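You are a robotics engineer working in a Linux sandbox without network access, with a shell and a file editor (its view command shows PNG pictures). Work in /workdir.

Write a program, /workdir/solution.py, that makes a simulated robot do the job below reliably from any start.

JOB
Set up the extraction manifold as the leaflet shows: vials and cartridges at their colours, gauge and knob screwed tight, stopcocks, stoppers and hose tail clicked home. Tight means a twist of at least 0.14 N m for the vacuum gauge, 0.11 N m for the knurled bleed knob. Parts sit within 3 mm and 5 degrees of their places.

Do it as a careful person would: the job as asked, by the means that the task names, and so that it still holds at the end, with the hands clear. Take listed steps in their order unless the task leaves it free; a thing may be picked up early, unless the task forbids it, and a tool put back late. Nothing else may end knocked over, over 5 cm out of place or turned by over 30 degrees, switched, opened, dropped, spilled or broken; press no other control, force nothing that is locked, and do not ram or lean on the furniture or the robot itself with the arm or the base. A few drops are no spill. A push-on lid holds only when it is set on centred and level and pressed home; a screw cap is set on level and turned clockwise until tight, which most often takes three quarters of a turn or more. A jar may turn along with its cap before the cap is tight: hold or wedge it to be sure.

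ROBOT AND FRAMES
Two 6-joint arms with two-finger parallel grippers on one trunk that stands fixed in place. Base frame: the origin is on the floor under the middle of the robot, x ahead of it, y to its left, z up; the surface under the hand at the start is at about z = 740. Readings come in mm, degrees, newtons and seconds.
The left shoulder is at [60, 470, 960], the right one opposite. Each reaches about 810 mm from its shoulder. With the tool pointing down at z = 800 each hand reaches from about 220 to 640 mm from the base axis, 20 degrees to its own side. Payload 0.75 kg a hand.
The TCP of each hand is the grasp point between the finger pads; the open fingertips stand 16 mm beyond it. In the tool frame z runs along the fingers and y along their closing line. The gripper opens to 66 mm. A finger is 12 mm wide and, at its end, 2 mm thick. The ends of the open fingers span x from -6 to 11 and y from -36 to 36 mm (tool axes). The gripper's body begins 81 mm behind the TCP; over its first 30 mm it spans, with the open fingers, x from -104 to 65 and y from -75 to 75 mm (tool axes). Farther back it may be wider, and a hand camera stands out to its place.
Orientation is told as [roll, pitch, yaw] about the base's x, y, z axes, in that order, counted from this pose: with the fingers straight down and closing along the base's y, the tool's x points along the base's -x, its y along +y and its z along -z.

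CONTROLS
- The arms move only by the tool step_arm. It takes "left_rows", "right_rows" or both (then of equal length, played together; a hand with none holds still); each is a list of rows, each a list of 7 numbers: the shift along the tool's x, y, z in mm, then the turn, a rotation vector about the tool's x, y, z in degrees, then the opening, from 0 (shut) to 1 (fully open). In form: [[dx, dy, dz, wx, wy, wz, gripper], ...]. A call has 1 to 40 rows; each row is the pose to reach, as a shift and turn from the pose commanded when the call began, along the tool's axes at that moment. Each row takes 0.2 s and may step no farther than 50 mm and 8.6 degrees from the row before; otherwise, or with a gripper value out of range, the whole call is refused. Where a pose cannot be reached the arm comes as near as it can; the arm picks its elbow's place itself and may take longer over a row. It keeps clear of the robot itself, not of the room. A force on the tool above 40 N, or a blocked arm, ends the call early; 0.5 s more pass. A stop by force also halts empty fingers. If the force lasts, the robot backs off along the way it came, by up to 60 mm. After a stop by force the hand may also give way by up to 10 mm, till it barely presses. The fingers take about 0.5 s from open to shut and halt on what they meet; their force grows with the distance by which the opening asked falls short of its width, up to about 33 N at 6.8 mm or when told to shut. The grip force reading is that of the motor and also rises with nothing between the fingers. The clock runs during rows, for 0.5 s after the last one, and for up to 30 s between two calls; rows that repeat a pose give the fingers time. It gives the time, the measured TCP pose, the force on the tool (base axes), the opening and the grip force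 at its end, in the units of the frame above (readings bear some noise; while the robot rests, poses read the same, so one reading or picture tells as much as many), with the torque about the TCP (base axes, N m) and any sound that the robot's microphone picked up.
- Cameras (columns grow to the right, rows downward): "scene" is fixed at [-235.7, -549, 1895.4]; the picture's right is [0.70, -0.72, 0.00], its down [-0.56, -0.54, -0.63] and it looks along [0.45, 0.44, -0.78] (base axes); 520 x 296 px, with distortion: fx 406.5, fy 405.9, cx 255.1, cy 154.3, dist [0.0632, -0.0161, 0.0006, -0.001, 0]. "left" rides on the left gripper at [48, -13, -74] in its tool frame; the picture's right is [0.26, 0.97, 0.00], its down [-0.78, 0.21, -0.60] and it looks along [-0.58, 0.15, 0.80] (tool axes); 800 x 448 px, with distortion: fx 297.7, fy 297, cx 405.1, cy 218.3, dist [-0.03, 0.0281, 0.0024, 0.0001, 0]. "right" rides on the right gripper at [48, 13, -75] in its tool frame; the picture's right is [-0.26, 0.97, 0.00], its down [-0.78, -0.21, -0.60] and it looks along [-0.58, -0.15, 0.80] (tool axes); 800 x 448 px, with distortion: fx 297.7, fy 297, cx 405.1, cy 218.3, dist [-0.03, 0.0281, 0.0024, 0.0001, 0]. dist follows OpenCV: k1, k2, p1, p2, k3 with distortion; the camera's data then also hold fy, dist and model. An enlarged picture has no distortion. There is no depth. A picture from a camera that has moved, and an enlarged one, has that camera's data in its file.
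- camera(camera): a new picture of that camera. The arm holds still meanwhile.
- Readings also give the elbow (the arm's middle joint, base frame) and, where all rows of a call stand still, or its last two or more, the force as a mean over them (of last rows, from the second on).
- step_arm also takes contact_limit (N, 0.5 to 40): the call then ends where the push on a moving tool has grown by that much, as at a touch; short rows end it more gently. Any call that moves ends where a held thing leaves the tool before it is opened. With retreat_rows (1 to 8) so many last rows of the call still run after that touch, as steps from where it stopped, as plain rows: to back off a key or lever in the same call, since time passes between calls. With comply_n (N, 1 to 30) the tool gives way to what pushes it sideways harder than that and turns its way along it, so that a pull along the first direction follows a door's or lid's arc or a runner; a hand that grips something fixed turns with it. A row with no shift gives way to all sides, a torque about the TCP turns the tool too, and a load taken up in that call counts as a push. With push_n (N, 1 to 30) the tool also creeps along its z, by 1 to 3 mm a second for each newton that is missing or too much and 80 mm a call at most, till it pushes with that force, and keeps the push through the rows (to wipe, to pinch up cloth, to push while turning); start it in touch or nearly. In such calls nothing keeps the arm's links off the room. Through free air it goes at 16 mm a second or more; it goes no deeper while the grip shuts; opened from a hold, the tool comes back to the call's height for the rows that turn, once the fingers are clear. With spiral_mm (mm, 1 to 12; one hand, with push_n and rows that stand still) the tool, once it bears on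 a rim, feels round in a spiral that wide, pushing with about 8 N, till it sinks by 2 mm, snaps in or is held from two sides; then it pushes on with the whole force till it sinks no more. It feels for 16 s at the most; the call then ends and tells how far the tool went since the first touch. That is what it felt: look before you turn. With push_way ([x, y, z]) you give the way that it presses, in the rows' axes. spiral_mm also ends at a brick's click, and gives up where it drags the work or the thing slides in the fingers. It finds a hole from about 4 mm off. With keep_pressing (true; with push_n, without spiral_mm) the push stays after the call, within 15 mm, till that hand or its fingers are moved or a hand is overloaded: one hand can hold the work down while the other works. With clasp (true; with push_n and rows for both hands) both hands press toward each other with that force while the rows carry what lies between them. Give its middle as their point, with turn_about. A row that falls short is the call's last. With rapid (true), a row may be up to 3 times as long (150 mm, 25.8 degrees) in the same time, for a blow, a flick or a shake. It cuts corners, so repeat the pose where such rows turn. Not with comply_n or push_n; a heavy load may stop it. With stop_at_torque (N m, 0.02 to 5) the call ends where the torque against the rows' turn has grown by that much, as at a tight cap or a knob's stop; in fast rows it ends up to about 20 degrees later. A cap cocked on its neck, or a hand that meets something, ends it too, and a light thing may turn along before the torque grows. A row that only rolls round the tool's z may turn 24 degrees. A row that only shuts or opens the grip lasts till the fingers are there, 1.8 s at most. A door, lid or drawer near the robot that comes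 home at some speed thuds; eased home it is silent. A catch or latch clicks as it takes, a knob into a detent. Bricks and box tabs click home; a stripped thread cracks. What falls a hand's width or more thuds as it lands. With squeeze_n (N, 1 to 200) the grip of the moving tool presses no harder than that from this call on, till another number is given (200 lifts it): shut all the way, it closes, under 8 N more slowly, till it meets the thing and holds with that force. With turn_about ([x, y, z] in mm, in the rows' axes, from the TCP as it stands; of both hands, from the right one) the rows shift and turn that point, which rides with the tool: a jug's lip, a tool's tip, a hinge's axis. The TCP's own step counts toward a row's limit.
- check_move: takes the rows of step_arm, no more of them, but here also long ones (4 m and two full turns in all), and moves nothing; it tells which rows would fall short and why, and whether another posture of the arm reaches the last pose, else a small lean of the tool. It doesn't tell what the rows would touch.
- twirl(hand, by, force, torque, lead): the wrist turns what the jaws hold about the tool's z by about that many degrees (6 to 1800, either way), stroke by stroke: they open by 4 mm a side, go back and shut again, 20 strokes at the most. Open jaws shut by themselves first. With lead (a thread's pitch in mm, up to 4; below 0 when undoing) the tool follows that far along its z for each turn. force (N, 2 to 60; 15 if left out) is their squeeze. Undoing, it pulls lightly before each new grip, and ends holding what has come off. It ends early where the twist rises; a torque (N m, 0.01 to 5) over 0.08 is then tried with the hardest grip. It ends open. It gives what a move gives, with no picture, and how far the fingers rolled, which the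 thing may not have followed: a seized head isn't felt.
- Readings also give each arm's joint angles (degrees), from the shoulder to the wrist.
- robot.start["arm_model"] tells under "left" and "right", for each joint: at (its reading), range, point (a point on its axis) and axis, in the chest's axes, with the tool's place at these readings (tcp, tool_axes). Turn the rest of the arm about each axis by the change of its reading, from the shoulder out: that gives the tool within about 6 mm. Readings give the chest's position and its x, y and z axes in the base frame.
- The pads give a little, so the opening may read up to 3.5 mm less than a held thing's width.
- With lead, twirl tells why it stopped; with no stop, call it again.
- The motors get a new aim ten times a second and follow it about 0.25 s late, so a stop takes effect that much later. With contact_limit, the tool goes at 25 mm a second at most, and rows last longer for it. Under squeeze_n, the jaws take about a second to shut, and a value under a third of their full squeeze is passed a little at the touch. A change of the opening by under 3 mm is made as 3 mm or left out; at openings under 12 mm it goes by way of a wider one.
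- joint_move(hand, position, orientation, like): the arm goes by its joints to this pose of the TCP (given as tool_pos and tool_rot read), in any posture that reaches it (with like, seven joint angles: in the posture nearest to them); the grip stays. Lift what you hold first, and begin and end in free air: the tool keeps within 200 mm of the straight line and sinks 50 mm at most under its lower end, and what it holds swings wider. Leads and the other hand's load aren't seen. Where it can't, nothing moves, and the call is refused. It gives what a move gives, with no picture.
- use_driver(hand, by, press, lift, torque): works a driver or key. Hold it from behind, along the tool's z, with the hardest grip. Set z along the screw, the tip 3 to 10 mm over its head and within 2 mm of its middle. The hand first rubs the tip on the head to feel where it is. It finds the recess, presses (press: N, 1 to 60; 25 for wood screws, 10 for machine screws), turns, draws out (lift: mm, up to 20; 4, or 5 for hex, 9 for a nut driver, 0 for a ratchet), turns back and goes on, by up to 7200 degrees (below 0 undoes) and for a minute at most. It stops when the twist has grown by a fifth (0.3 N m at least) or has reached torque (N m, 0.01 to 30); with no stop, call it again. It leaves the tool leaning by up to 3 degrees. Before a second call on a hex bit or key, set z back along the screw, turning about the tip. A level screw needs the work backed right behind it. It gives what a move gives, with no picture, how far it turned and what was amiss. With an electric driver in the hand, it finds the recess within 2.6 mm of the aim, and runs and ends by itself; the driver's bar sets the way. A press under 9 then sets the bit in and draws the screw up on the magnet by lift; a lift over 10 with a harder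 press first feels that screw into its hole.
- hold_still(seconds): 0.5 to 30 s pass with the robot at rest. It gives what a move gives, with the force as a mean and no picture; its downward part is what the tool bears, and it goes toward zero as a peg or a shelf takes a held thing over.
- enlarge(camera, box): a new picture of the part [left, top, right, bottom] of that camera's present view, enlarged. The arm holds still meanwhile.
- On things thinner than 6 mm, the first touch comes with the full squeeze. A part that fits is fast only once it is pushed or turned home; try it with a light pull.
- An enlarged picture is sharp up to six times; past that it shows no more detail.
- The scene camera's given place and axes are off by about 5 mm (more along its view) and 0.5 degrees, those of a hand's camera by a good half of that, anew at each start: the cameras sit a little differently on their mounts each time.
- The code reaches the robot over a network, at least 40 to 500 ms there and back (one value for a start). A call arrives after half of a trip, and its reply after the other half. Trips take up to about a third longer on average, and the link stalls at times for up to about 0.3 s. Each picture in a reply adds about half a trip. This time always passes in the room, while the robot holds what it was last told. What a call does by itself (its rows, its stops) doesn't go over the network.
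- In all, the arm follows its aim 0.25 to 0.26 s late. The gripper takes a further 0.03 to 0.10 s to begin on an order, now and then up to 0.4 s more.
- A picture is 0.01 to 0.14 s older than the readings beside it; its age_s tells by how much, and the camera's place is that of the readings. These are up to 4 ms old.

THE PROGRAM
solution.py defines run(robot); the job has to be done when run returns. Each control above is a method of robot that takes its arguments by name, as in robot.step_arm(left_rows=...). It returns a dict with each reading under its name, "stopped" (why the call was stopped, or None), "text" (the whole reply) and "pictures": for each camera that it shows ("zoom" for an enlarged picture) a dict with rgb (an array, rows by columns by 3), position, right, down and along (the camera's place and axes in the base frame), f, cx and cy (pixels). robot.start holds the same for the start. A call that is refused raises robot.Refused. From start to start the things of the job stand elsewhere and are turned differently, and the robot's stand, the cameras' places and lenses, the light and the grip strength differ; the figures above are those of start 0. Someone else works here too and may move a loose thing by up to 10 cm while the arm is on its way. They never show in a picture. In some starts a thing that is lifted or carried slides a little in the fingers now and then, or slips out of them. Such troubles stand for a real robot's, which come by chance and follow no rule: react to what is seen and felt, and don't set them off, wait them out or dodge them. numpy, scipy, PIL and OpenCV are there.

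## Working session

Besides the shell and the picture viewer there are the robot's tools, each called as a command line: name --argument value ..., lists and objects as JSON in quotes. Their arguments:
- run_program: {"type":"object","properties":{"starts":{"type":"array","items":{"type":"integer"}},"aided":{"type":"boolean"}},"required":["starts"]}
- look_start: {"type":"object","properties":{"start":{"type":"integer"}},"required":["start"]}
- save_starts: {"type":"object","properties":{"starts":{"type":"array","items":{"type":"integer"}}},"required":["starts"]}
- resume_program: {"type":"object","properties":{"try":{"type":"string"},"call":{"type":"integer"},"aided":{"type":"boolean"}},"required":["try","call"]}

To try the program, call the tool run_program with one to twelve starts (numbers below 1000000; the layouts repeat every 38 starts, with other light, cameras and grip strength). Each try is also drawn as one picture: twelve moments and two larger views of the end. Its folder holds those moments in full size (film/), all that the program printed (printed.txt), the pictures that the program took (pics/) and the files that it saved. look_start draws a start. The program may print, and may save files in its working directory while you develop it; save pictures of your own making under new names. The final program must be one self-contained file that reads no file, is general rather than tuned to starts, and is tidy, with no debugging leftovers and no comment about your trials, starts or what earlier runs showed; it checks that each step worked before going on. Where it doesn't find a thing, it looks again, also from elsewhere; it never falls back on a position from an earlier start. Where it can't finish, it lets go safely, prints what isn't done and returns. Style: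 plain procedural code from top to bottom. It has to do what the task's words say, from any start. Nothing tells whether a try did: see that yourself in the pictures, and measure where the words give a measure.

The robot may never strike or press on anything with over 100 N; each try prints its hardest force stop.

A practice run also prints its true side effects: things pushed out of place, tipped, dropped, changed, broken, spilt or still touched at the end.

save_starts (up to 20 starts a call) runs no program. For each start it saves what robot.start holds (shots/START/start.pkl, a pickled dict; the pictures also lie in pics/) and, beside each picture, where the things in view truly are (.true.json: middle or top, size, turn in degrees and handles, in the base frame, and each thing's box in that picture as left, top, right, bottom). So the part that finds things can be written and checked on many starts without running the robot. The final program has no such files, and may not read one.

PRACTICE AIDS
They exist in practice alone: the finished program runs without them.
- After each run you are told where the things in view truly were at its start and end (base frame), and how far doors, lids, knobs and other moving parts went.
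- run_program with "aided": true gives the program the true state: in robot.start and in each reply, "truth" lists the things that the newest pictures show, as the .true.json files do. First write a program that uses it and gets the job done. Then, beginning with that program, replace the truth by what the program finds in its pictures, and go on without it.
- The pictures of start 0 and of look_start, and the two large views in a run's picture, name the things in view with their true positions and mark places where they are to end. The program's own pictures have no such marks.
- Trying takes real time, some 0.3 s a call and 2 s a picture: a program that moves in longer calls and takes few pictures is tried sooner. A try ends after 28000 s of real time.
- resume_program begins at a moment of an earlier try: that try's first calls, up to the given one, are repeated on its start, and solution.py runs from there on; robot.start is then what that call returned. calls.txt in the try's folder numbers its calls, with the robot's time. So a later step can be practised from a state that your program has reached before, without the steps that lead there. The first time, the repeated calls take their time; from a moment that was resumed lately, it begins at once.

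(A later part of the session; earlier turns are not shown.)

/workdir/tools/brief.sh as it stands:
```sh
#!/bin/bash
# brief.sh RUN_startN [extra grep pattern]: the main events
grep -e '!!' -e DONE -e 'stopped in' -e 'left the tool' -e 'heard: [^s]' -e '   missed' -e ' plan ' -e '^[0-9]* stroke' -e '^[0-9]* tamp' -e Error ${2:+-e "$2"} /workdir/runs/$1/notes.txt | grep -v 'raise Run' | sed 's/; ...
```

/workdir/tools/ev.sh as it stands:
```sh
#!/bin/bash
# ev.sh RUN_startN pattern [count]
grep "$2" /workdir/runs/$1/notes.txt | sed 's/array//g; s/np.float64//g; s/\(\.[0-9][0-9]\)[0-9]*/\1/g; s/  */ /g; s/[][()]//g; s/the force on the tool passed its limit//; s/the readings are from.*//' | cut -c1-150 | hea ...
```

run_program --starts '[4,9,10,11]'

```text
start 4: the program ran to its end; ended at 640 s after 235 calls; force stops 0; side effects: none; picture: runs/027_start4/film.png
truly, at the start (base frame, mm): glass manifold chamber middle [455.0, 171.0, 797.0], turned 97.0 degrees; vial carrier middle [271.0, 500.0, 788.0], turned -85.0 degrees; manifold cover middle [642.0, 546.0, 772.0], turned 13.0 degrees; red collection vial middle [423.0, 508.0, 786.0], turned -165.0 degrees; red extraction cartridge middle [505.0, -133.0, 790.0], turned -90.0 degrees; yellow collection vial middle [411.0, 678.0, 786.0], turned 178.0 degrees; yellow extraction cartridge middle [638.0, -208.0, 782.0], turned -132.0 degrees; green collection vial middle [460.0, 436.0, 786.0], turned 110.0 degrees; green extraction cartridge middle [482.0, -41.0, 782.0], turned 76.0 degrees; blue collection vial middle [447.0, 620.0, 786.0], turned 93.0 degrees; blue extraction cartridge middle [505.0, -177.0, 790.0], turned -90.0 degrees; stopcock middle [336.0, 28.0, 745.0], turned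 161.0 degrees; stopcock middle [441.0, -133.0, 769.0], turned -90.0 degrees; stopcock middle [441.0, -177.0, 769.0], turned -90.0 degrees; stopcock middle [441.0, -221.0, 769.0], turned -90.0 degrees; port stopper middle [385.0, -89.0, 763.0], turned -90.0 degrees
truly, at the end (base frame, mm): glass manifold chamber middle [455.0, 171.0, 797.0], turned 97.0 degrees; vial carrier middle [271.0, 500.0, 788.0], turned -85.0 degrees; manifold cover middle [642.0, 546.0, 772.0], turned 13.0 degrees; red collection vial middle [423.0, 508.0, 786.0], turned -165.0 degrees; red extraction cartridge middle [505.0, -133.0, 790.0], turned -90.0 degrees; yellow collection vial middle [411.0, 678.0, 786.0], turned 178.0 degrees; yellow extraction cartridge middle [638.0, -208.0, 782.0], turned -132.0 degrees; green collection vial middle [460.0, 436.0, 786.0], turned 110.0 degrees; green extraction cartridge middle [482.0, -41.0, 782.0], turned 76.0 degrees; blue collection vial middle [447.0, 620.0, 786.0], turned 93.0 degrees; blue extraction cartridge middle [505.0, -177.0, 790.0], turned -90.0 degrees; stopcock middle [336.0, 28.0, 745.0], turned 161.0 degrees; stopcock middle [441.0, -133.0, 769.0], turned -90.0 degrees; stopcock middle [441.0, -177.0, 769.0], turned -90.0 degrees; stopcock middle [441.0, -221.0, 769.0], turned -90.0 degrees; port stopper middle [385.0, -89.0, 763.0], turned -90.0 degrees
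STOP the hose tail is not where it was ['hose tail', 'knob', 'gauge', 'carrier', 'red vial', 'yellow vial', 'green vial', 'blue vial', 'cover', 'stopper', 'stopper', 'stopcock', 'stopcock', 'stopcock', 'stopcock', 'red cartridge', 'yellow cartridge', 'green cartridge', 'blue cartridge']
cpu 113 calls 235 MB 610

start 9: the program ran to its end; ended at 2229 s after 1133 calls; force stops 0; side effects: none; picture: runs/027_start9/film.png
truly, at the start (base frame, mm): glass manifold chamber middle [461.0, 196.0, 797.0], turned -90.0 degrees; vial carrier middle [295.0, 417.0, 788.0], turned -106.0 degrees; manifold cover middle [580.0, 586.0, 772.0], turned 160.0 degrees; red collection vial middle [515.0, 449.0, 786.0], turned -121.0 degrees; red extraction cartridge middle [450.0, -97.0, 790.0], turned -91.0 degrees; yellow collection vial middle [353.0, 703.0, 786.0], turned -10.0 degrees; yellow extraction cartridge middle [696.0, -145.0, 782.0], turned -170.0 degrees; green collection vial middle [447.0, 443.0, 786.0], turned -148.0 degrees; green extraction cartridge middle [544.0, -69.0, 782.0], turned -158.0 degrees; blue collection vial middle [408.0, 515.0, 786.0], turned 119.0 degrees; blue extraction cartridge middle [449.0, -141.0, 790.0], turned -91.0 degrees; stopcock middle [386.0, -52.0, 769.0], turned -91.0 degrees; stopcock middle [386.0, -96.0, 769.0], turned -91.0 degrees; stopcock middle [385.0, -140.0, 769.0], turned -91.0 degrees; stopcock middle [553.0, -229.0, 745.0], turned 135.0 degrees; port stopper middle [330.0, -51.0, 763.0], turned -91.0 degrees
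truly, at the end (base frame, mm): glass manifold chamber middle [456.0, 194.0, 797.0], turned -92.0 degrees; vial carrier middle [458.0, 250.0, 796.0], turned -92.0 degrees; manifold cover middle [458.0, 249.0, 863.0], turned -92.0 degrees; red extraction cartridge middle [460.0, 333.0, 942.0], turned -145.0 degrees; yellow extraction cartridge middle [459.0, 289.0, 942.0], turned -117.0 degrees; green extraction cartridge middle [456.0, 209.0, 942.0], turned 54.0 degrees; blue collection vial middle [456.0, 165.0, 798.0], turned -83.0 degrees; blue extraction cartridge middle [455.0, 165.0, 942.0], turned -127.0 degrees; stopcock middle [452.0, 209.0, 890.0], turned -92.0 degrees; stopcock middle [455.0, 289.0, 890.0], turned -90.0 degrees; stopcock middle [451.0, 165.0, 890.0], turned -92.0 degrees; stopcock middle [456.0, 333.0, 890.0], turned -90.0 degrees; port stopper middle [492.0, 186.0, 884.0], turned -95.0 degrees; port stopper middle [495.0, 310.0, 884.0], turned 176.0 degrees; vacuum gauge middle [480.0, 68.0, 799.0], turned 84.0 degrees; knurled bleed knob middle [421.0, 87.0, 792.0], turned 42.0 degrees
cpu 161 calls 1133 MB 1289

start 10: the program ran to its end; ended at 2416 s after 1202 calls; force stops 0; side effects: none; picture: runs/027_start10/film.png
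truly, at the start (base frame, mm): glass manifold chamber middle [402.0, 251.0, 797.0], turned -157.0 degrees; vial carrier middle [248.0, 608.0, 788.0], turned -89.0 degrees; manifold cover middle [530.0, 637.0, 772.0], turned 91.0 degrees; red collection vial middle [422.0, 461.0, 786.0], turned 11.0 degrees; red extraction cartridge middle [408.0, -27.0, 790.0], turned -102.0 degrees; yellow collection vial middle [354.0, 729.0, 786.0], turned 36.0 degrees; yellow extraction cartridge middle [589.0, -133.0, 782.0], turned -115.0 degrees; green collection vial middle [241.0, 429.0, 786.0], turned -117.0 degrees; green extraction cartridge middle [552.0, -56.0, 782.0], turned -116.0 degrees; blue collection vial middle [379.0, 624.0, 786.0], turned -141.0 degrees; blue extraction cartridge middle [399.0, -70.0, 790.0], turned -102.0 degrees; stopcock middle [360.0, 78.0, 745.0], turned 94.0 degrees; stopcock middle [345.0, -14.0, 769.0], turned -102.0 degrees; stopcock middle [336.0, -57.0, 769.0], turned -102.0 degrees; stopcock middle [483.0, -68.0, 745.0], turned -8.0 degrees; port stopper middle [299.0, 41.0, 763.0], turned -102.0 degrees
truly, at the end (base frame, mm): glass manifold chamber middle [399.0, 254.0, 797.0], turned -159.0 degrees; vial carrier middle [450.0, 274.0, 796.0], turned -159.0 degrees; manifold cover middle [449.0, 274.0, 863.0], turned -159.0 degrees; red collection vial middle [527.0, 304.0, 798.0], turned 135.0 degrees; red extraction cartridge middle [528.0, 305.0, 942.0], turned -28.0 degrees; yellow collection vial middle [487.0, 290.0, 798.0], turned 175.0 degrees; yellow extraction cartridge middle [487.0, 289.0, 942.0], turned -52.0 degrees; green collection vial middle [413.0, 260.0, 798.0], turned -96.0 degrees; green extraction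 cartridge middle [412.0, 260.0, 942.0], turned 18.0 degrees; blue collection vial middle [371.0, 244.0, 798.0], turned -73.0 degrees; blue extraction cartridge middle [371.0, 244.0, 942.0], turned -29.0 degrees; stopcock middle [411.0, 264.0, 890.0], turned -163.0 degrees; stopcock middle [526.0, 309.0, 890.0], turned -159.0 degrees; stopcock middle [485.0, 293.0, 890.0], turned -160.0 degrees; stopcock middle [370.0, 247.0, 890.0], turned -158.0 degrees; port stopper middle [520.0, 263.0, 884.0], turned 178.0 degrees
cpu 194 calls 1202 MB 992

start 11: the program ran to its end; ended at 2546 s after 1243 calls; force stops 1, the hardest at 40 N; side effects: none; picture: runs/027_start11/film.png
truly, at the start (base frame, mm): glass manifold chamber middle [380.0, 199.0, 797.0], turned 2.0 degrees; vial carrier middle [258.0, 486.0, 788.0], turned -96.0 degrees; manifold cover middle [613.0, 595.0, 772.0], turned -16.0 degrees; red collection vial middle [405.0, 538.0, 786.0], turned -57.0 degrees; red extraction cartridge middle [552.0, -85.0, 782.0], turned -158.0 degrees; yellow collection vial middle [391.0, 721.0, 786.0], turned -104.0 degrees; yellow extraction cartridge middle [608.0, -222.0, 782.0], turned 172.0 degrees; green collection vial middle [484.0, 407.0, 786.0], turned -101.0 degrees; green extraction cartridge middle [367.0, 82.0, 782.0], turned -122.0 degrees; blue collection vial middle [399.0, 618.0, 786.0], turned 87.0 degrees; blue extraction cartridge middle [512.0, -191.0, 752.0], turned 90.0 degrees; stopcock middle [505.0, 15.0, 745.0], turned -25.0 degrees; stopcock middle [349.0, -125.0, 769.0], turned -85.0 degrees; stopcock middle [353.0, -168.0, 769.0], turned -85.0 degrees; stopcock middle [356.0, -212.0, 769.0], turned -85.0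 degrees; port stopper middle [364.0, 12.0, 746.0], turned -17.0 degrees
truly, at the end (base frame, mm): glass manifold chamber middle [377.0, 204.0, 797.0], turned 3.0 degrees; vial carrier middle [323.0, 200.0, 796.0], turned 3.0 degrees; manifold cover middle [322.0, 200.0, 863.0], turned 3.0 degrees; red collection vial middle [238.0, 196.0, 798.0], turned 162.0 degrees; red extraction cartridge middle [238.0, 195.0, 942.0], turned 161.0 degrees; yellow collection vial middle [284.0, 199.0, 798.0], turned 115.0 degrees; yellow extraction cartridge middle [283.0, 197.0, 942.0], turned 150.0 degrees; green extraction cartridge middle [362.0, 202.0, 942.0], turned -171.0 degrees; blue extraction cartridge middle [406.0, 205.0, 942.0], turned -178.0 degrees; stopcock middle [239.0, 191.0, 890.0], turned 5.0 degrees; stopcock middle [363.0, 198.0, 890.0], turned 5.0 degrees; stopcock middle [283.0, 193.0, 890.0], turned 5.0 degrees; stopcock middle [406.0, 201.0, 890.0], turned 2.0 degrees; port stopper middle [258.0, 232.0, 884.0], turned -92.0 degrees; port stopper middle [382.0, 239.0, 884.0], turned -161.0 degrees; vacuum gauge middle [501.0, 239.0, 799.0], turned -169.0 degrees
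cpu 173 calls 1243 MB 727
```

```bash
cd /workdir; for s in 4 9 10 11; do echo "== $s"; tools/brief.sh 027_start$s; done; ls runs/027_start9; cat runs/027_start9/printed.txt | head -30
```

```text
== 4
 332 plan hose tail left tilt -90 h7.25 total 18.71 ('leaning', ([249., -28., 750.])); 356 !! the hose tail is not where it was; 365 plan hose tail right tilt 100 h7.25 total 15.82 ('leaning', ([249., 14., 750.])); 384 !! the hose tail is not where it was; 394 !! no grip for the hose tail; 439 plan hose tail left tilt -100 h7.25 total 21.19 ('leaning', ([269., -5., 750.])); 459 !! the hose tail is not where it was; 466 plan hose tail right tilt 100 h7.25 total 15.88 ('leaning', ([246., -6., 750.])); 484 !! the hose tail is not where it was; 493 plan hose tail left tilt 100 h7.25 total 16.77 ('leaning', ([269., -34., 750.])); 507 !! the hose tail is not where it was; 515 plan hose tail right tilt -100 h7.25 total 15.76 ('leaning', ([282., -31., 750.])); 534 !! the hose tail is not where it was; 544 plan hose tail left tilt -70 h31 total 17.82 ; 564 !! the hose tail is not where it was; 581 plan hose tail left tilt -90 h3.50 total 18.76 ('leaning', ([262., -34., 750.])); 599 !! the hose tail is not where it was; 610 plan hose tail right tilt 90 h7.25 total 21.96 ('leaning', ([236., -93., 750.])); 630 !! the hose tail is not where it was; 630 !! STOP the hose tail is not where it was;
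== 9
 424 plan hose tail right tilt 90 h31 total 20.85 ('leaning', ([384., 16., 750.])); 525 plan hose tail left tilt -50 h7.25 total 8.88 ; 543 !! the hose tail is not where it was; 554 plan hose tail right tilt -50 h7.25 total 8.19 ; -> 607
 607 plan gauge right tilt 40 h28.20 total 3.42 ; 648 stroke gauge left 6.22 285 0; -> 789
 789 plan knob left tilt 20 h20 total 3.72 ; missed 6.07; 841 stroke knob left 9.11 90 -10; -> 1128
 1128 plan carrier left tilt 0 h71 total 1.66 ; -> 1175
 1175 plan blue vial left tilt 0 h83 total 2.51 ; -> 1224
 1224 plan green vial left tilt 0 h83 total 2.77 ; -> 1272
 1272 plan yellow vial left tilt 0 h83 total 2.48 ; -> 1322
 1322 plan red vial left tilt 0 h83 total 2.50 ; -> 1363
 1363 plan cover left tilt 0 h50.75 total 1.66 ; -> 1424
 1424 plan stopper left tilt 10 h21.50 total 3.41 ; -> 1462
 1462 plan stopper left tilt 30 h21.50 total 3.75 ; -> 1505
 1524 plan stopcock left tilt 40 h34.50 total 7.07 ; 1554 !! the cover is not where it was; 1594 plan stopcock left tilt 40 h34.50 total 6.68 ; 1619 !! the stopcock sits badly in the fingers; 1658 plan stopcock left tilt 30 h34.50 total 2.97 ; -> 1701
 1710 plan stopcock left tilt 20 h34.50 total 3.23 ; -> 1756
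 1768 plan stopcock left tilt 30 h34.50 total 3.87 ; -> 1814
 1830 plan stopcock right tilt 100 h34.50 total 19.85 ('lying', ([315., -96., 765.])); 1871 plan stopcock left tilt 40 h29.80 total 9.98 ; 1919 tamp left 0 0.46; -> 1942
 1942 plan blue cartridge right tilt 60 h50 total 5.01 ; -> 1987
 1987 plan green cartridge right tilt 40 h41.67 total 6.87 ('plugged', ([326., -51., 749.])); 2028 plan green cartridge left tilt 10 h33.33 total 2.15 ; -> 2075
 2075 plan yellow cartridge right tilt -40 h50 total 8.74 ('plugged', ([326., -49., 748.])); 2131 plan yellow cartridge left tilt 10 h33.33 total 1.86 ; -> 2173
 2173 plan red cartridge left tilt 40 h41.67 total 3.72 ; -> 2220

== 10
 344 !! no grip for the hose tail;* 368 plan hose tail left tilt 90 h27 total 24.44 ('leaning', ([441., 107., 750.])); 423 plan hose tail left tilt -50 h7.25 total 8.39 ; 431 !! the hose tail is not where it was; 440 plan hose tail left tilt 70 h3.50 total 16.31 ('leaning', ([545., 85., 750.])); 489 plan hose tail left tilt 90 h7.25 total 17.28 ('leaning', ([490., 23., 750.])); 511 !! the fingers missed the hose tail; 523 plan hose tail left tilt -50 h7.25 total 8.14 ; 530 !! the hose tail is not where it was; 538 plan hose tail left tilt -50 h7.25 total 10.16 ; 545 !! the hose tail is not where it was; 554 plan hose tail left tilt -50 h7.25 total 12.48 ; -> 600
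 616 plan gauge right tilt -100 h6.20 total 13.15 ('lying', ([ 253., -171., 762.])); 666 plan gauge left tilt -40 h23.40 total 6.28 ; 712 stroke gauge left 4.56 285 0; -> 908
 908 plan knob left tilt 10 h20 total 3.46 ; missed 3.98; 959 stroke knob left 9.14 75 -10; -> 1285
 1285 plan carrier left tilt 0 h71 total 1.82 ; 1299 !! the carrier is not where it was; 1308 plan carrier left tilt 0 h71 total 1.63 ; -> 1366
 1366 plan red vial left tilt 0 h83 total 2.51 ; -> 1415
 1415 plan yellow vial left tilt 0 h83 total 2.52 ; -> 1471
 1471 plan green vial left tilt 0 h83 total 3.01 ; -> 1512
 1512 plan blue vial left tilt 0 h83 total 2.52 ; -> 1568
 1568 plan cover left tilt 0 h50.75 total 1.66 ; -> 1626
 1626 plan stopper left tilt 0 h21.50 total 3.08 ; -> 1665
 1665 plan stopper left tilt 0 h21.50 total 3.12 ; -> 1710
 1717 plan stopcock left tilt 10 h29.80 total 2.65 ; -> 1764
 1777 plan stopcock left tilt 20 h29.80 total 3.13 ; -> 1829
 1836 plan stopcock left tilt 70 h34.50 total 10.03 ; -> 1884
 1905 plan stopcock right tilt 50 h29.80 total 11.67 ('plugged', ([356., 24., 750.])); 1936 !! the tray is not where it was; 1977 plan stopcock right tilt 30 h29.80 total 8.04 ('plugged', ([298., 37., 750.])); 2007 !! the tray is not where it was; 2049 plan stopcock right tilt 30 h29.80 total 7.98 ('plugged', ([297., 37., 750.])); 2077 !! the tray is not where it was; 2107 plan stopcock left tilt 0 h29.80 total 2.54 ; -> 2156
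 2156 plan red cartridge left tilt 30 h33.33 total 2.73 ; -> 2197
 2197 plan yellow cartridge right tilt 30 h33.33 total 5.62 ('plugged', ([356., 23., 748.])); 2248 plan yellow cartridge left tilt 10 h33.33 total 2.08 ; -> 2302
 2302 plan green cartridge left tilt -60 h66.67 total 7.68 ; -> 2350
 2350 plan blue cartridge left tilt 30 h33.33 total 2.74 ; missed 10.02; -> 2408

== 11
 337 plan hose tail right tilt -80 h7.25 total 16.51 ('leaning', ([210., -11., 750.])); 352 !! the hose tail is not where it was; 359 plan hose tail right tilt 80 h7.25 total 18.74 ('leaning', ([239., 28., 750.])); 408 plan hose tail left tilt 70 h11 total 11.45 ; 460 >> 196 the force on the tool passed its limit at 40 N (the readings are from after the stop); 466 tamp left 0 0.39; -> 489
 489 plan knob left tilt 30 h20 total 6.63 ; missed 3.61; 547 stroke knob left 9.08 90 -10; -> 842
 842 plan gauge right tilt 10 h23.40 total 5.42 ('upright', ([281., 18., 740.])); 888 plan gauge left tilt 0 h23.40 total 2.29 ; 938 stroke gauge left 4.54 285 0; -> 1212
 1212 plan carrier left tilt 0 h71 total 1.79 ; 1294 !! the carrier does not sit in its place; 1304 plan carrier left tilt 0 h76 total 1.93 ; 1324 >> 612 the held thing left the tool; 1324 !! the left hand was stopped: the held thing left the tool; 1335 plan carrier left tilt 0 h76 total 1.98 ; -> 1400
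 1400 plan blue vial left tilt 0 h83 total 2.62 ; -> 1461
 1461 plan green vial left tilt 0 h83 total 2.55 ; -> 1508
 1508 plan yellow vial left tilt 0 h83 total 2.52 ; -> 1569
 1569 plan red vial left tilt 0 h83 total 2.53 ; -> 1622
 1622 plan cover left tilt 10 h50.75 total 1.71 ; -> 1679
 1679 plan stopper left tilt 30 h21.50 total 4.02 ; -> 1730
 1738 plan stopper left tilt -40 h11 total 6.45 ; -> 1786
 1801 plan stopcock right tilt 0 h29.80 total 6.14 ('plugged', ([286., -88., 751.])); 1867 plan stopcock left tilt 20 h29.80 total 2.54 ; -> 1923
 1936 plan stopcock left tilt 40 h34.50 total 4.45 ; -> 1987
 2001 plan stopcock right tilt 40 h34.50 total 4.11 ; -> 2042
 2054 plan stopcock right tilt 70 h34.50 total 17.58 (None, ([237., 194., 874.])); 2076 !! the fingers missed the stopcock; 2088 plan stopcock right tilt 60 h29.80 total 14.31 ('plugged', ([345., -83., 750.])); 2142 plan stopcock left tilt 30 h34.50 total 2.99 ; -> 2192
 2208 plan blue cartridge right tilt -70 h25 total 12.55 ; -> 2265
 2265 plan green cartridge left tilt 30 h33.33 total 2.57 ; -> 2313
 2313 plan yellow cartridge right tilt 50 h50 total 3.32 ; -> 2364
 2364 plan red cartridge right tilt 40 h33.33 total 3.69 ; 2370 !! the red cartridge is not where it was; 2401 plan red cartridge right tilt 110 h33.33 total 14.78 ('lying', ([388., 1., 751.])); 2450 plan red cartridge left tilt 60 h33.33 total 5.99 ; missed 9.19; -> 2535

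calls.txt
film
film.png
log.pkl
notes.txt
pics
printed.txt
solution.py
views
cpu 161 calls 1133 MB 1289
```

View /workdir/runs/027_start9/film.png

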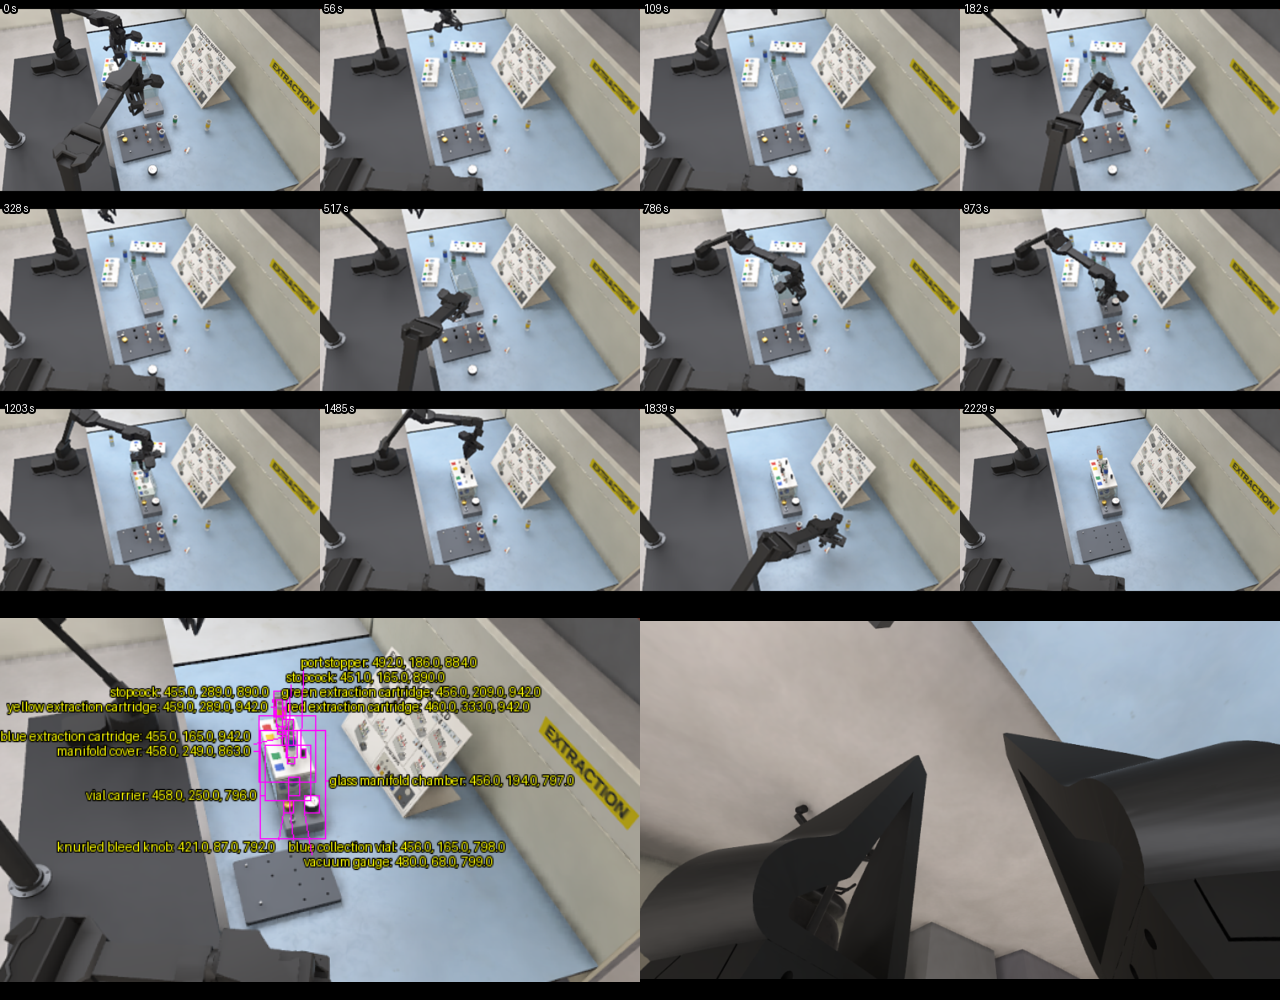

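```bash
cd /workdir && python - <<'EOF'
import sys; sys.path.insert(0,'tools')
from lib import *
import collections,os
for s in (4,9,10,11):
    d=pickle.load(open(f'runs/027_start{s}/log.pkl','rb'))
    c=collections.defaultdict(lambda:[0,0.])
    for k,kw,r,t in d['log']: c[k][0]+=1; c[k][1]+=t
    print(s,{k:(v[0],round(v[1])) for k,v in c.items()})
EOF
stat -c '%y %n' runs/027_start*/views/0.png runs/027_start*/log.pkl; df -h /workdir | tail -1; du -sh runs; tools/ev.sh 027_start4 'hose' 40
```

```text
4 {'joint_move': (2, 2), 'step_arm': (142, 478), 'camera': (12, 22), 'enlarge': (79, 121)}
9 {'joint_move': (2, 2), 'step_arm': (869, 2542), 'camera': (27, 45), 'enlarge': (235, 345)}
10 {'joint_move': (3, 3), 'step_arm': (936, 2768), 'camera': (44, 72), 'enlarge': (219, 318)}
11 {'joint_move': (4, 3), 'step_arm': (982, 2769), 'camera': (50, 89), 'enlarge': (207, 333)}
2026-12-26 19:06:27.136688165 +0000 runs/027_start10/views/0.png
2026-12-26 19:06:32.692687915 +0000 runs/027_start11/views/0.png
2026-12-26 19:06:33.744687868 +0000 runs/027_start4/views/0.png
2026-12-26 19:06:31.316687977 +0000 runs/027_start9/views/0.png
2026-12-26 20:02:26.064537319 +0000 runs/027_start10/log.pkl
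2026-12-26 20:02:42.400536585 +0000 runs/027_start11/log.pkl
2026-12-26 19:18:55.180654571 +0000 runs/027_start4/log.pkl
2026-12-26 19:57:49.884549722 +0000 runs/027_start9/log.pkl
/dev/vda        252G  8.7G   73G  11% /
6.1G	runs
254 seen hose tail lying 0.59 341. -49. 748. 89
332 inspect hose tail 341. -49. 748. 'lying', 0.59, 'leaning', 0.58, 'lying', 0.57
332 seen hose tail lying 0.59 341. -51. 746. 95
332 off hose tail -368.51 220.29 -33.19 78.41 68.71 -73.22
332 no grip hose tail inf 0.51
332 plan hose tail left tilt -90 height 7.25 grip 2.02 take 5.41 total 18.71 direct inf 'leaning', 249., -28., 750.
356 refit hose tail 0.30 0.30 180 0.92 0.52 0.14 -4.41 -0.09 -0.35  -1. -0.02 -0.08 748.03
356 !! the hose tail is not where it was
365 inspect hose tail 341. -51. 746. 'lying', 0.89, 'leaning', 0.77, 'upright', 0.51
365 seen hose tail lying 0.89 370. -35. 748. 93
365 off hose tail -356.97 188.9 -31.84 79.18 65.21 -74.43
365 plan hose tail right tilt 100 height 7.25 grip 1.97 take 3.17 total 15.82 direct inf 'leaning', 249., 14., 750.
384 refit hose tail 0.10 0.10 133 -1.26 -3.83 -0.02  3.74 -0.09 0.22  -1. 0.01 -0.05 749.13
384 !! the hose tail is not where it was
394 inspect hose tail 370. -35. 748. 'lying', 0.51, 'upright', 0.47, 'leaning', 0.44
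394 seen hose tail lying 0.51 345. -56. 748. 92
394 off hose tail -373.41 217.11 -32.39 77.88 65.13 -76.36
394 no grip hose tail inf 0.51
394 no grip hose tail inf 0.51
394 !! no grip for the hose tail
404 inspect hose tail 345. -56. 748. 'leaning', 0.43, 'lying', 0.38, 'lying', 0.35
429 inspect hose tail 342. -47. 747. 'leaning', 0.9, 'lying', 0.45, 'lying', 0.44
429 seen hose tail leaning 0.90 343. -51. 747. 96
439 inspect hose tail 343. -51. 747. 'leaning', 0.65, 'leaning', 0.63, 'lying', 0.41
439 seen hose tail leaning 0.65 342. -51. 747. 96
439 off hose tail -367.78 219.14 -32.1 80.88 70.24 -76.42
439 no grip hose tail inf 0.51
439 plan hose tail left tilt -100 height 7.25 grip 1.91 take 4.10 total 21.19 direct inf 'leaning', 269., -5., 750.
459 refit hose tail 0.23 0.23 174 2.27 1.2 0.02 7.2 0.33 0.72  -0.99 -0.07 -0.11 748.99
459 !! the hose tail is not where it was
466 inspect hose tail 342. -51. 747. 'leaning', 0.73, 'lying', 0.68, 'upright', 0.49
466 seen hose tail leaning 0.73 369. -37. 747. 95
466 off hose tail -360.39 190.5 -32.07 76.58 69.73 -70.96
466 plan hose tail right tilt 100 height 7.25 grip 1.97 take 3.41 total 15.88 direct inf 'leaning', 246., -6., 750.
484 refit hose tail 0.15 0.15 128  1.39 -7.07 -0.09 -0.55 -0.26 -0.01  -1. -0.01 -0.08 748.83
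484 !! the hose tail is not where it was
493 inspect hose tail 369. -37. 747. 'leaning', 0.53, 'lying', 0.46, 'leaning', 0.39
493 seen hose tail leaning 0.53 342. -48. 747. 102
493 off hose tail -362.81 217.7 -29.66 93.03 65.3 -74.51
493 plan hose tail left tilt 100 height 7.25 grip 1.97 take 4.51 total 16.77 direct inf 'leaning', 269., -34., 750.
```

```bash
cd /workdir && sed -n 1,40p tools/show.py | cut -c1-200; python tools/show.py c3 027_start4 t325-400
```

```text
"""dev: show.py [cN] [o] RUN n n n ... : a sheet of logged views (o: with believed outlines); without numbers a list; tN = first view at/after time N"""
import sys; sys.path.insert(0,'/workdir/tools')
from lib import *
os.system('rm -f /workdir/v/m.png'); ims=[]; labels=[]; args=sys.argv[1:]; cols=3; over=False
for a in args:
    if 'start' in a:
        D,V=restore(a,[]); run=a
        if a==args[-1]:
            for d in D['views']: print(d['n'],d['hand'][0],round(d['t']),d['tag'],round(d['f']/298,1),end='; ')
    elif a[0]=='c': cols=int(a[1:])
    elif a=='o': over=True
    else:
        if a[0]=='t': lo,_,hi=a[1:].partition('-'); ns=[v.n for v in V if float(lo)-.5<=v.t<=float(hi or lo)+.5]
        elif '-' in a: ns=range(int(a.split('-')[0]),int(a.split('-')[1])+1)
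        else: ns=[int(a)]
        for n in ns:
            v=V[n]; im=cv2.imread(f'/workdir/runs/{run}/views/{n}.png',-1); v.rgb=im[...,:3].copy(); im=im[...,2::-1].copy()
            if over:
                for k,T in v.T.values():
                    for _,_,uv in paint(v,inv(camera_of(v))@T,SHAPES[k])[1]: cv2.polylines(im,[np.rint(uv.clip(-1e4,1e4)*16).astype(np.int32)],True,(0,255,0),1,cv2.LINE_AA,4)
            ims.append(im); labels.append(f"{run[:3]}/{run.split('start')[1]} #{n} t{v.t:.0f} {v.tag}")
if ims: w=min(800,1600//cols); sheet(ims,cols,w,int(w*.56),labels=labels)
```

View /workdir/v/m.png

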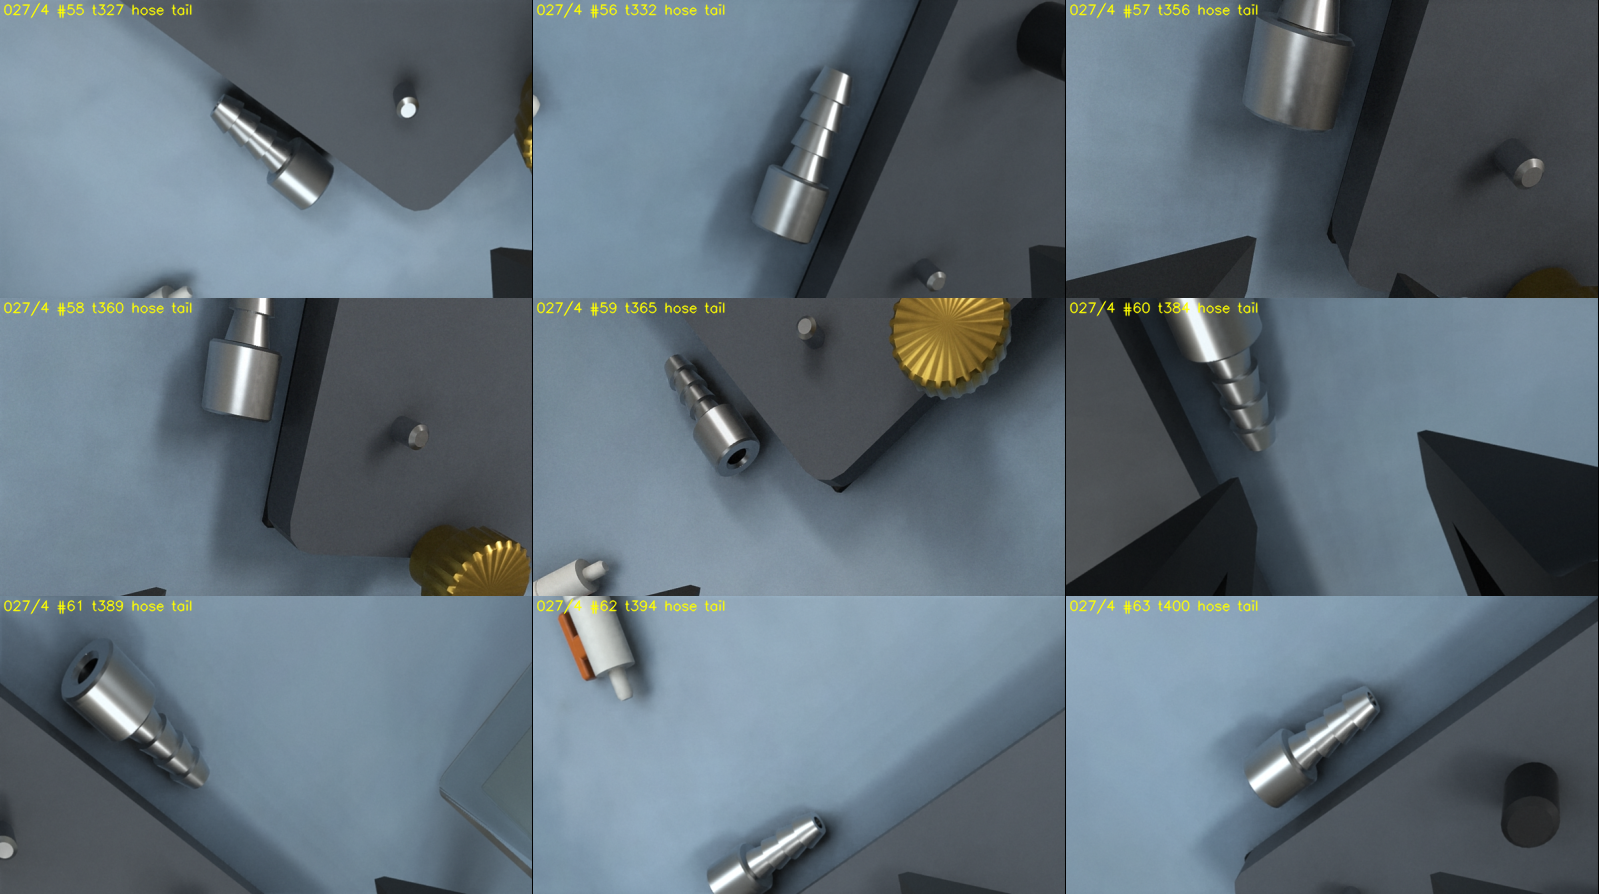

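```bash
cd /workdir && python tools/show.py c3 o 027_start4 55-60; cat src/50_find.py
```

```text
# ------------------------------------------------------------------ finding things

BENCH = np.array([[150., -560.], [850., 950.]])


def material_map(view, stuff):
    """For each pixel, how much it looks like a material, from 1 to 255; 0 where the fingers are."""
    if stuff not in view.maps:
        likeness, k, smooth = S.likeness[view.hand], STUFF[stuff], cv2.blur(view.rgb, (3, 3))
        if stuff == "clear":
            contrast = cv2.morphologyEx(smooth[..., 1], cv2.MORPH_GRADIENT, np.ones((5, 5), np.uint8))
            looks = np.clip((contrast * np.float32(S.gain[view.hand][1]) - 10) * 10, 0, 255).astype(np.uint8)
        elif stuff in ("table", "ground"):
            looks = likeness[k][colour_codes(smooth)]
        else:
            looks = cv2.subtract(likeness[k], likeness[AROUND[k]]).ravel()[colour_codes(smooth)]
        view.maps[stuff] = np.maximum(looks, 1) * (view.hidden == 0)
    return view.maps[stuff]


def slant(view, z, corner, cell, size):
    """For each spot of a level map, the sine of the angle at which the view looks down on it, from the vertical."""
    x, y, height = np.float32(camera_of(view)[:3, 3] - [*corner, z])
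    aside = (cell * np.arange(size[0], dtype="f") - x) ** 2 + ((cell * np.arange(size[1], dtype="f") - y) ** 2)[:, None]
    return np.sqrt(aside / (aside + height ** 2))


def layer_map(views, stuff, z, corner, cell, size):
    """A map of the level plane at height z: how much each spot looks like the material, over the views that see it."""
    total, seen = np.zeros(size[::-1], np.float32), np.zeros(size[::-1], np.float32)
    for view in views:
        plane = (inv(camera_of(view)) @ [[cell, 0, corner[0]], [0, cell, corner[1]], [0, 0, z], [0, 0, 1]])[:3]
        lens = np.array([[view.f, 0, view.centre[0]], [0, view.f, view.centre[1]], [0, 0, 1]])
        layer = cv2.warpPerspective(material_map(view, stuff), lens @ plane, size,
                                    flags=cv2.INTER_NEAREST | cv2.WARP_INVERSE_MAP)
        slope = plane[2].astype(np.float32)
        depth = slope[0] * np.arange(size[0], dtype="f") + (slope[1] * np.arange(size[1], dtype="f") + slope[2])[:, None]
        weight = ((layer > 0) & (depth > 40) & (depth < 800)) * np.minimum(np.float32(view.f) / np.maximum(depth, 40), 2)
        if stuff in COLOUR_PLACES and z > TABLE + 44:
            weight *= .01 + slant(view, z, corner, cell, size) ** 4
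        total += weight * layer
        seen += weight
    return total / (255 * (seen + .03)), seen


def vote(views, probes, region, cell, yaws, count, apart, allowed=None, maps=None):
    """The best places (x, y, yaw, score) for a pattern of probes: groups of material, weight, height and points."""
    margin = int(max(72, *[norm(np.array(p[3])).max() for p in probes]) / cell) + 2
    inner = np.ceil((region[1] - region[0]) / cell).astype(int)
    size, maps = tuple(int(n) for n in inner + 2 * margin), {} if maps is None else maps
    for stuff, _, z, _ in probes:
        if (stuff, z, size) not in maps:
            maps[stuff, z, size] = layer_map(views, stuff, z, region[0] - margin * cell, cell, size)[0]
    layers = [maps[stuff, z, size] * np.float32(weight / len(points)) for stuff, weight, z, points in probes]
    best, best_yaw = np.full(inner[::-1], -9., np.float32), np.zeros(inner[::-1], np.float32)
    for yaw in yaws:
        score = np.zeros_like(best)
        for layer, probe in zip(layers, probes):
            for i, j in np.rint(np.array(probe[3]) @ about(2, yaw)[:2, :2].T / cell).astype(int) + margin:
                score += layer[j:j + inner[1], i:i + inner[0]]
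        best_yaw[score > best] = yaw
        np.maximum(best, score, out=best)
    if allowed is not None:
        best[~allowed] = -9
    places = []
    for _ in range(count):
        j, i = np.unravel_index(best.argmax(), best.shape)
        places.append((*(region[0] + cell * np.array([i, j])), float(best_yaw[j, i]), float(best[j, i])))
        cv2.circle(best, (int(i), int(j)), int(apart / cell), -9., -1)
    return places


def part_probes(kind, mode, height):
    """Points inside a resting part, by material and height, and a ring of bare ground around it."""
    shape = [p for p in SHAPES[kind] if p.solid and (p.stuff != "clear" or kind == "hose tail")]
    groups = {}
    for p in shape:
        core = np.linspace(p.low, p.high, 2 * int(1 + p.half[2] / 3) + 1)[1::2]
        across = np.r_[[[0, 0]], CIRCLE[::9] * .6 * p.half[0]] if p.half[0] > 7 else np.zeros((1, 2))
        for x, y, z in apply(mode.T, [(*(p.middle[:2] + at), z) for z in core for at in across]):
            if z > 0:
                groups.setdefault(p.stuff, {}).setdefault(round(z / 6) * 6 + height, []).append((x, y))
    if kind == "gauge" and mode.name == "upright":
        groups = {"pale": {height + 36: CIRCLE[::6] * 14}, "black": {height + 24: CIRCLE[::3] * 21}}
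    telling = "orange" if kind == "stopcock" else next(iter(groups))
    weights = {stuff: 1 if len(groups) == 1 else .8 if stuff == telling else .3 for stuff in groups}
    probes = [(stuff, weights[stuff] * len(points) / sum(map(len, layers.values())), z, np.array(points))
              for stuff, layers in groups.items() for z, points in layers.items()]
    X = apply(mode.T, np.vstack([p.points for p in shape]))
    ring = CIRCLE[::3] * ((X.max(0) - X.min(0))[:2] / 2 + 9) + (X.max(0) + X.min(0))[:2] / 2
    return probes + [("ground", .4, height, ring)] + [(stuff, -weight, round(X[:, 2].mean() / 6) * 6 + height, ring * 1.15)
                                                      for stuff, weight in weights.items()]


def within(thing, spots, margin):
    """Which spots (... x 2) lie over a thing, or within the margin of it."""
    X = np.vstack([p.points for p in thing.shape])
    X = X @ (level(0, 0, 0, -yaw_of(thing.T)) @ thing.T)[:3, :3].T
    local = (spots - thing.T[:2, 3]) @ about(2, yaw_of(thing.T))[:2, :2]
    return ((local > X.min(0)[:2] - margin) & (local < X.max(0)[:2] + margin)).all(-1)


def views_of(point, views, count, but=(), axis=np.zeros(3)):
    """The views that show a point best, across an axis and from directions as unlike as can be."""
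    rated = []
    for view in views:
        camera = camera_of(view)
        X = apply(inv(camera), point)
        around = pixels(view, X + np.c_[CIRCLE[::6] * 12, np.zeros(6)])
        if X[2] > 50 and not look_up(view.hidden, around, 1).any():
            line = np.linspace(point, camera[:3, 3], 40)[3:]
            if all(distance_to(t, line).min() > 2 for t in S.things if not any(t is b for b in but)):
                sight = unit(point - camera[:3, 3])
                rated.append([min(view.f / norm(X), 5) ** .7 * (1.02 - dot(sight, axis) ** 2), sight, view])
    chosen, best = [], max([r[0] for r in rated], default=0)
    rated = [r for r in rated if r[0] > .25 * best]
    while rated and len(chosen) < count:
        _, sight, view = rated.pop(int(np.argmax([r[0] for r in rated])))
        chosen.append(view)
        for r in rated:
            r[0] *= min(1, .4 + angle_between(r[1], sight))
    return chosen


def agreement(view, T, shape):
    """How well the colours inside a shape's outline suit its materials, each of which counts alike."""
    labels, outlines = paint(view, T, shape)
    v, u = np.nonzero(labels)
    shown = view.hidden[v, u] == 0
    stuffs = np.array([0] + [STUFF[o[0]] for o in outlines])[labels[v, u]][shown]
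    codes = colour_codes(view.rgb[v, u][shown])
    marks = []
    for k in set(stuffs) - {STUFF["clear"]}:
        suited = suits(view.hand, codes[stuffs == k], k, STUFF["ground"])
        if list(STUFF)[k] in COLOUR_PLACES:  # a label may hide a part of the band
            suited = np.sort(suited)[len(suited) // 3:]
        marks.append((min(1, 4 * (stuffs == k).mean()), suited.mean()))
    return sum(w * m for w, m in marks) / sum(w for w, _ in marks) if marks else .6


HANDLE = np.array([(x, y, z) for x in (-1.2, 1.2) for y in (-11.3, -12.8) for z in (11, 15, 19, 23, 25)])


def find_handle(views, cameras, T):
    """The turn about its axis that puts a stopcock's handle where the views show it, and how plainly they show it."""
    rolls = np.arange(-36, 36) * 5 * DEG
    poses, shown = T @ pose(about(2, rolls)), 0
    for view, camera in zip(views, cameras):
        orange = look_up(material_map(view, "orange"), pixels(view, apply(inv(camera) @ poses, HANDLE)), 0)
        sight = unit(apply(inv(poses), camera[:3, 3])[:, None] - HANDLE)
        line = HANDLE + sight * np.arange(4, 40, 3)[:, None, None, None]
        behind = ((norm(line[..., :2]) < 6.3) & (line[..., 2] < 38)).any(0)
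        shown = shown + np.where(behind | (orange == 0), 0, orange / 255 - .3).mean(1)
    best = (shown - .06 * abs(rolls)).argmax()
    return rolls[best], shown[best]


def with_handle(fitter, views, cameras, kind, T):
    """The fit that a fitter gives from the pose T; for a stopcock, begun anew if the handle shows elsewhere."""
    fit = fitter(T)
    if kind == "stopcock":
        roll, shown = find_handle(views, cameras, fit.T)
        if abs(roll) > 11 * DEG:
            fit = fitter(T @ pose(about(2, roll + gap(T, fit.T)[5])))
            roll, shown = find_handle(views, cameras, fit.T)
        fit.handle_seen = shown > .25 and abs(roll) < 11 * DEG
        note("  handle", roll / DEG, shown, np.sqrt(np.linalg.inv(fit.firmness + np.diag([1, 1, 1, 1e3, 1e3, 1]))[5, 5]) / DEG)
    return fit


def fit_part(kind, T, views, place=(6, 6, 1), angle=(4, 4, 15), any_roll=True):
    """Fits a part to views, and rates the fit from 0 to 1."""
    cameras = [camera_of(v) for v in views]
    middle = EZ * HEIGHT[kind] / 2
    scale = max(v.f / norm(apply(T, middle) - C[:3, 3]) for v, C in zip(views, cameras))
    first = np.clip(np.max(place) * scale, 4, 40)
    reaches = np.geomspace(first, 2, 2 + int(np.log2(first / 2)))

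    def fitter(start):
        return fit_shape(views, cameras, SHAPES[kind], start, spread(start, place, angle, middle), reaches, .5)

    fit = with_handle(fitter, views, cameras, kind, T) if any_roll else fitter(T)
    colours = np.mean([agreement(v, inv(C) @ fit.T, SHAPES[kind]) for v, C in zip(views, cameras)])
    fit.rating = fit.share * np.clip(.4 + colours, 0, 1)
    return fit


def supports(region, everywhere):
    """The levels that a part may rest on in a region: height, whether it has holes, its extent, and a test of spots."""
    plates = [t for t in S.things if t.kind in PLATES or t.kind == "leaflet"]
    tops = {"tray": TRAY_TOP, **({"cover": COVER_TOP, "chamber": BLOCK_TOP} if everywhere else {})}
    levels = [(TABLE, False, region, lambda spots: ~np.any([within(t, spots, 0) for t in plates], 0))]
    for t in plates:
        low, high = bounds(t)
        extent = np.array([np.maximum(low[:2] - 4, region[0]), np.minimum(high[:2] + 4, region[1])])
        if t.kind in tops and (extent[1] > extent[0] + 4).all():
            levels.append((t.T[2, 3] + tops[t.kind], t.kind == "tray", extent, lambda spots, t=t: within(t, spots, 2)))
    return levels


def seek_part(kind, views, region, but=(), everywhere=False, tries=5, maps=None):
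    """Fits of a part to the views, best first, at places that no other known part takes."""
    others = [t for t in S.things if t.kind in RESTS and not any(t is b for b in but)]
    guesses, maps = [], {} if maps is None else maps
    for height, holed, extent, over in supports(region, everywhere):
        spots = np.indices(np.ceil((extent[1] - extent[0]) / 2).astype(int)).T * 2 + extent[0]
        allowed = over(spots) & ~np.any([np.zeros(spots.shape[:2], bool), *[within(t, spots, 3) for t in others]], 0)
        for mode in RESTS[kind]:
            if holed or not mode.sunk:
                yaws = [0] if mode.round else np.arange(24) * 15 * DEG
                for x, y, yaw, score in vote(views, part_probes(kind, mode, height), extent, 2, yaws, PART_COUNTS[kind] + 2, 20, allowed, maps):
                    guesses.append((score, mode, height, x, y, yaw))
    places, fits = [], []
    for score, mode, height, x, y, yaw in sorted(guesses, key=lambda g: -g[0]):
        first = next((p for p in places if np.hypot(p[0] - x, p[1] - y) < 20), None)
        if first is None and len(places) < tries:
            first = x, y, score
            places.append(first)
        if first is None or score < max(.45, first[2] - .3):
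            continue
        start = level(x, y, height, yaw) @ mode.T
        shown = views_of(apply(start, [0, 0, HEIGHT[kind] / 2]), views, 3, but, start[:3, 2] * (HEIGHT[kind] > 50))
        for half_turn in (0,) if mode.round or family(kind) not in ("hose tail", "stopper", "knob") else (0, np.pi):
            if shown:
                start = level(x, y, height, yaw + half_turn) @ mode.T
                fit = fit_part(kind, start, shown, any_roll=False)
                fit.rating *= np.exp(-(angle_between(fit.T[2, :3], start[2, :3]) / .4) ** 2)
                fit.rating *= .85 if mode.name == "inverted" else 1
                fit.mode, fit.height, fit.views = mode, height, shown
                fits.append(fit)
    return sorted(fits, key=lambda f: -f.rating)
```

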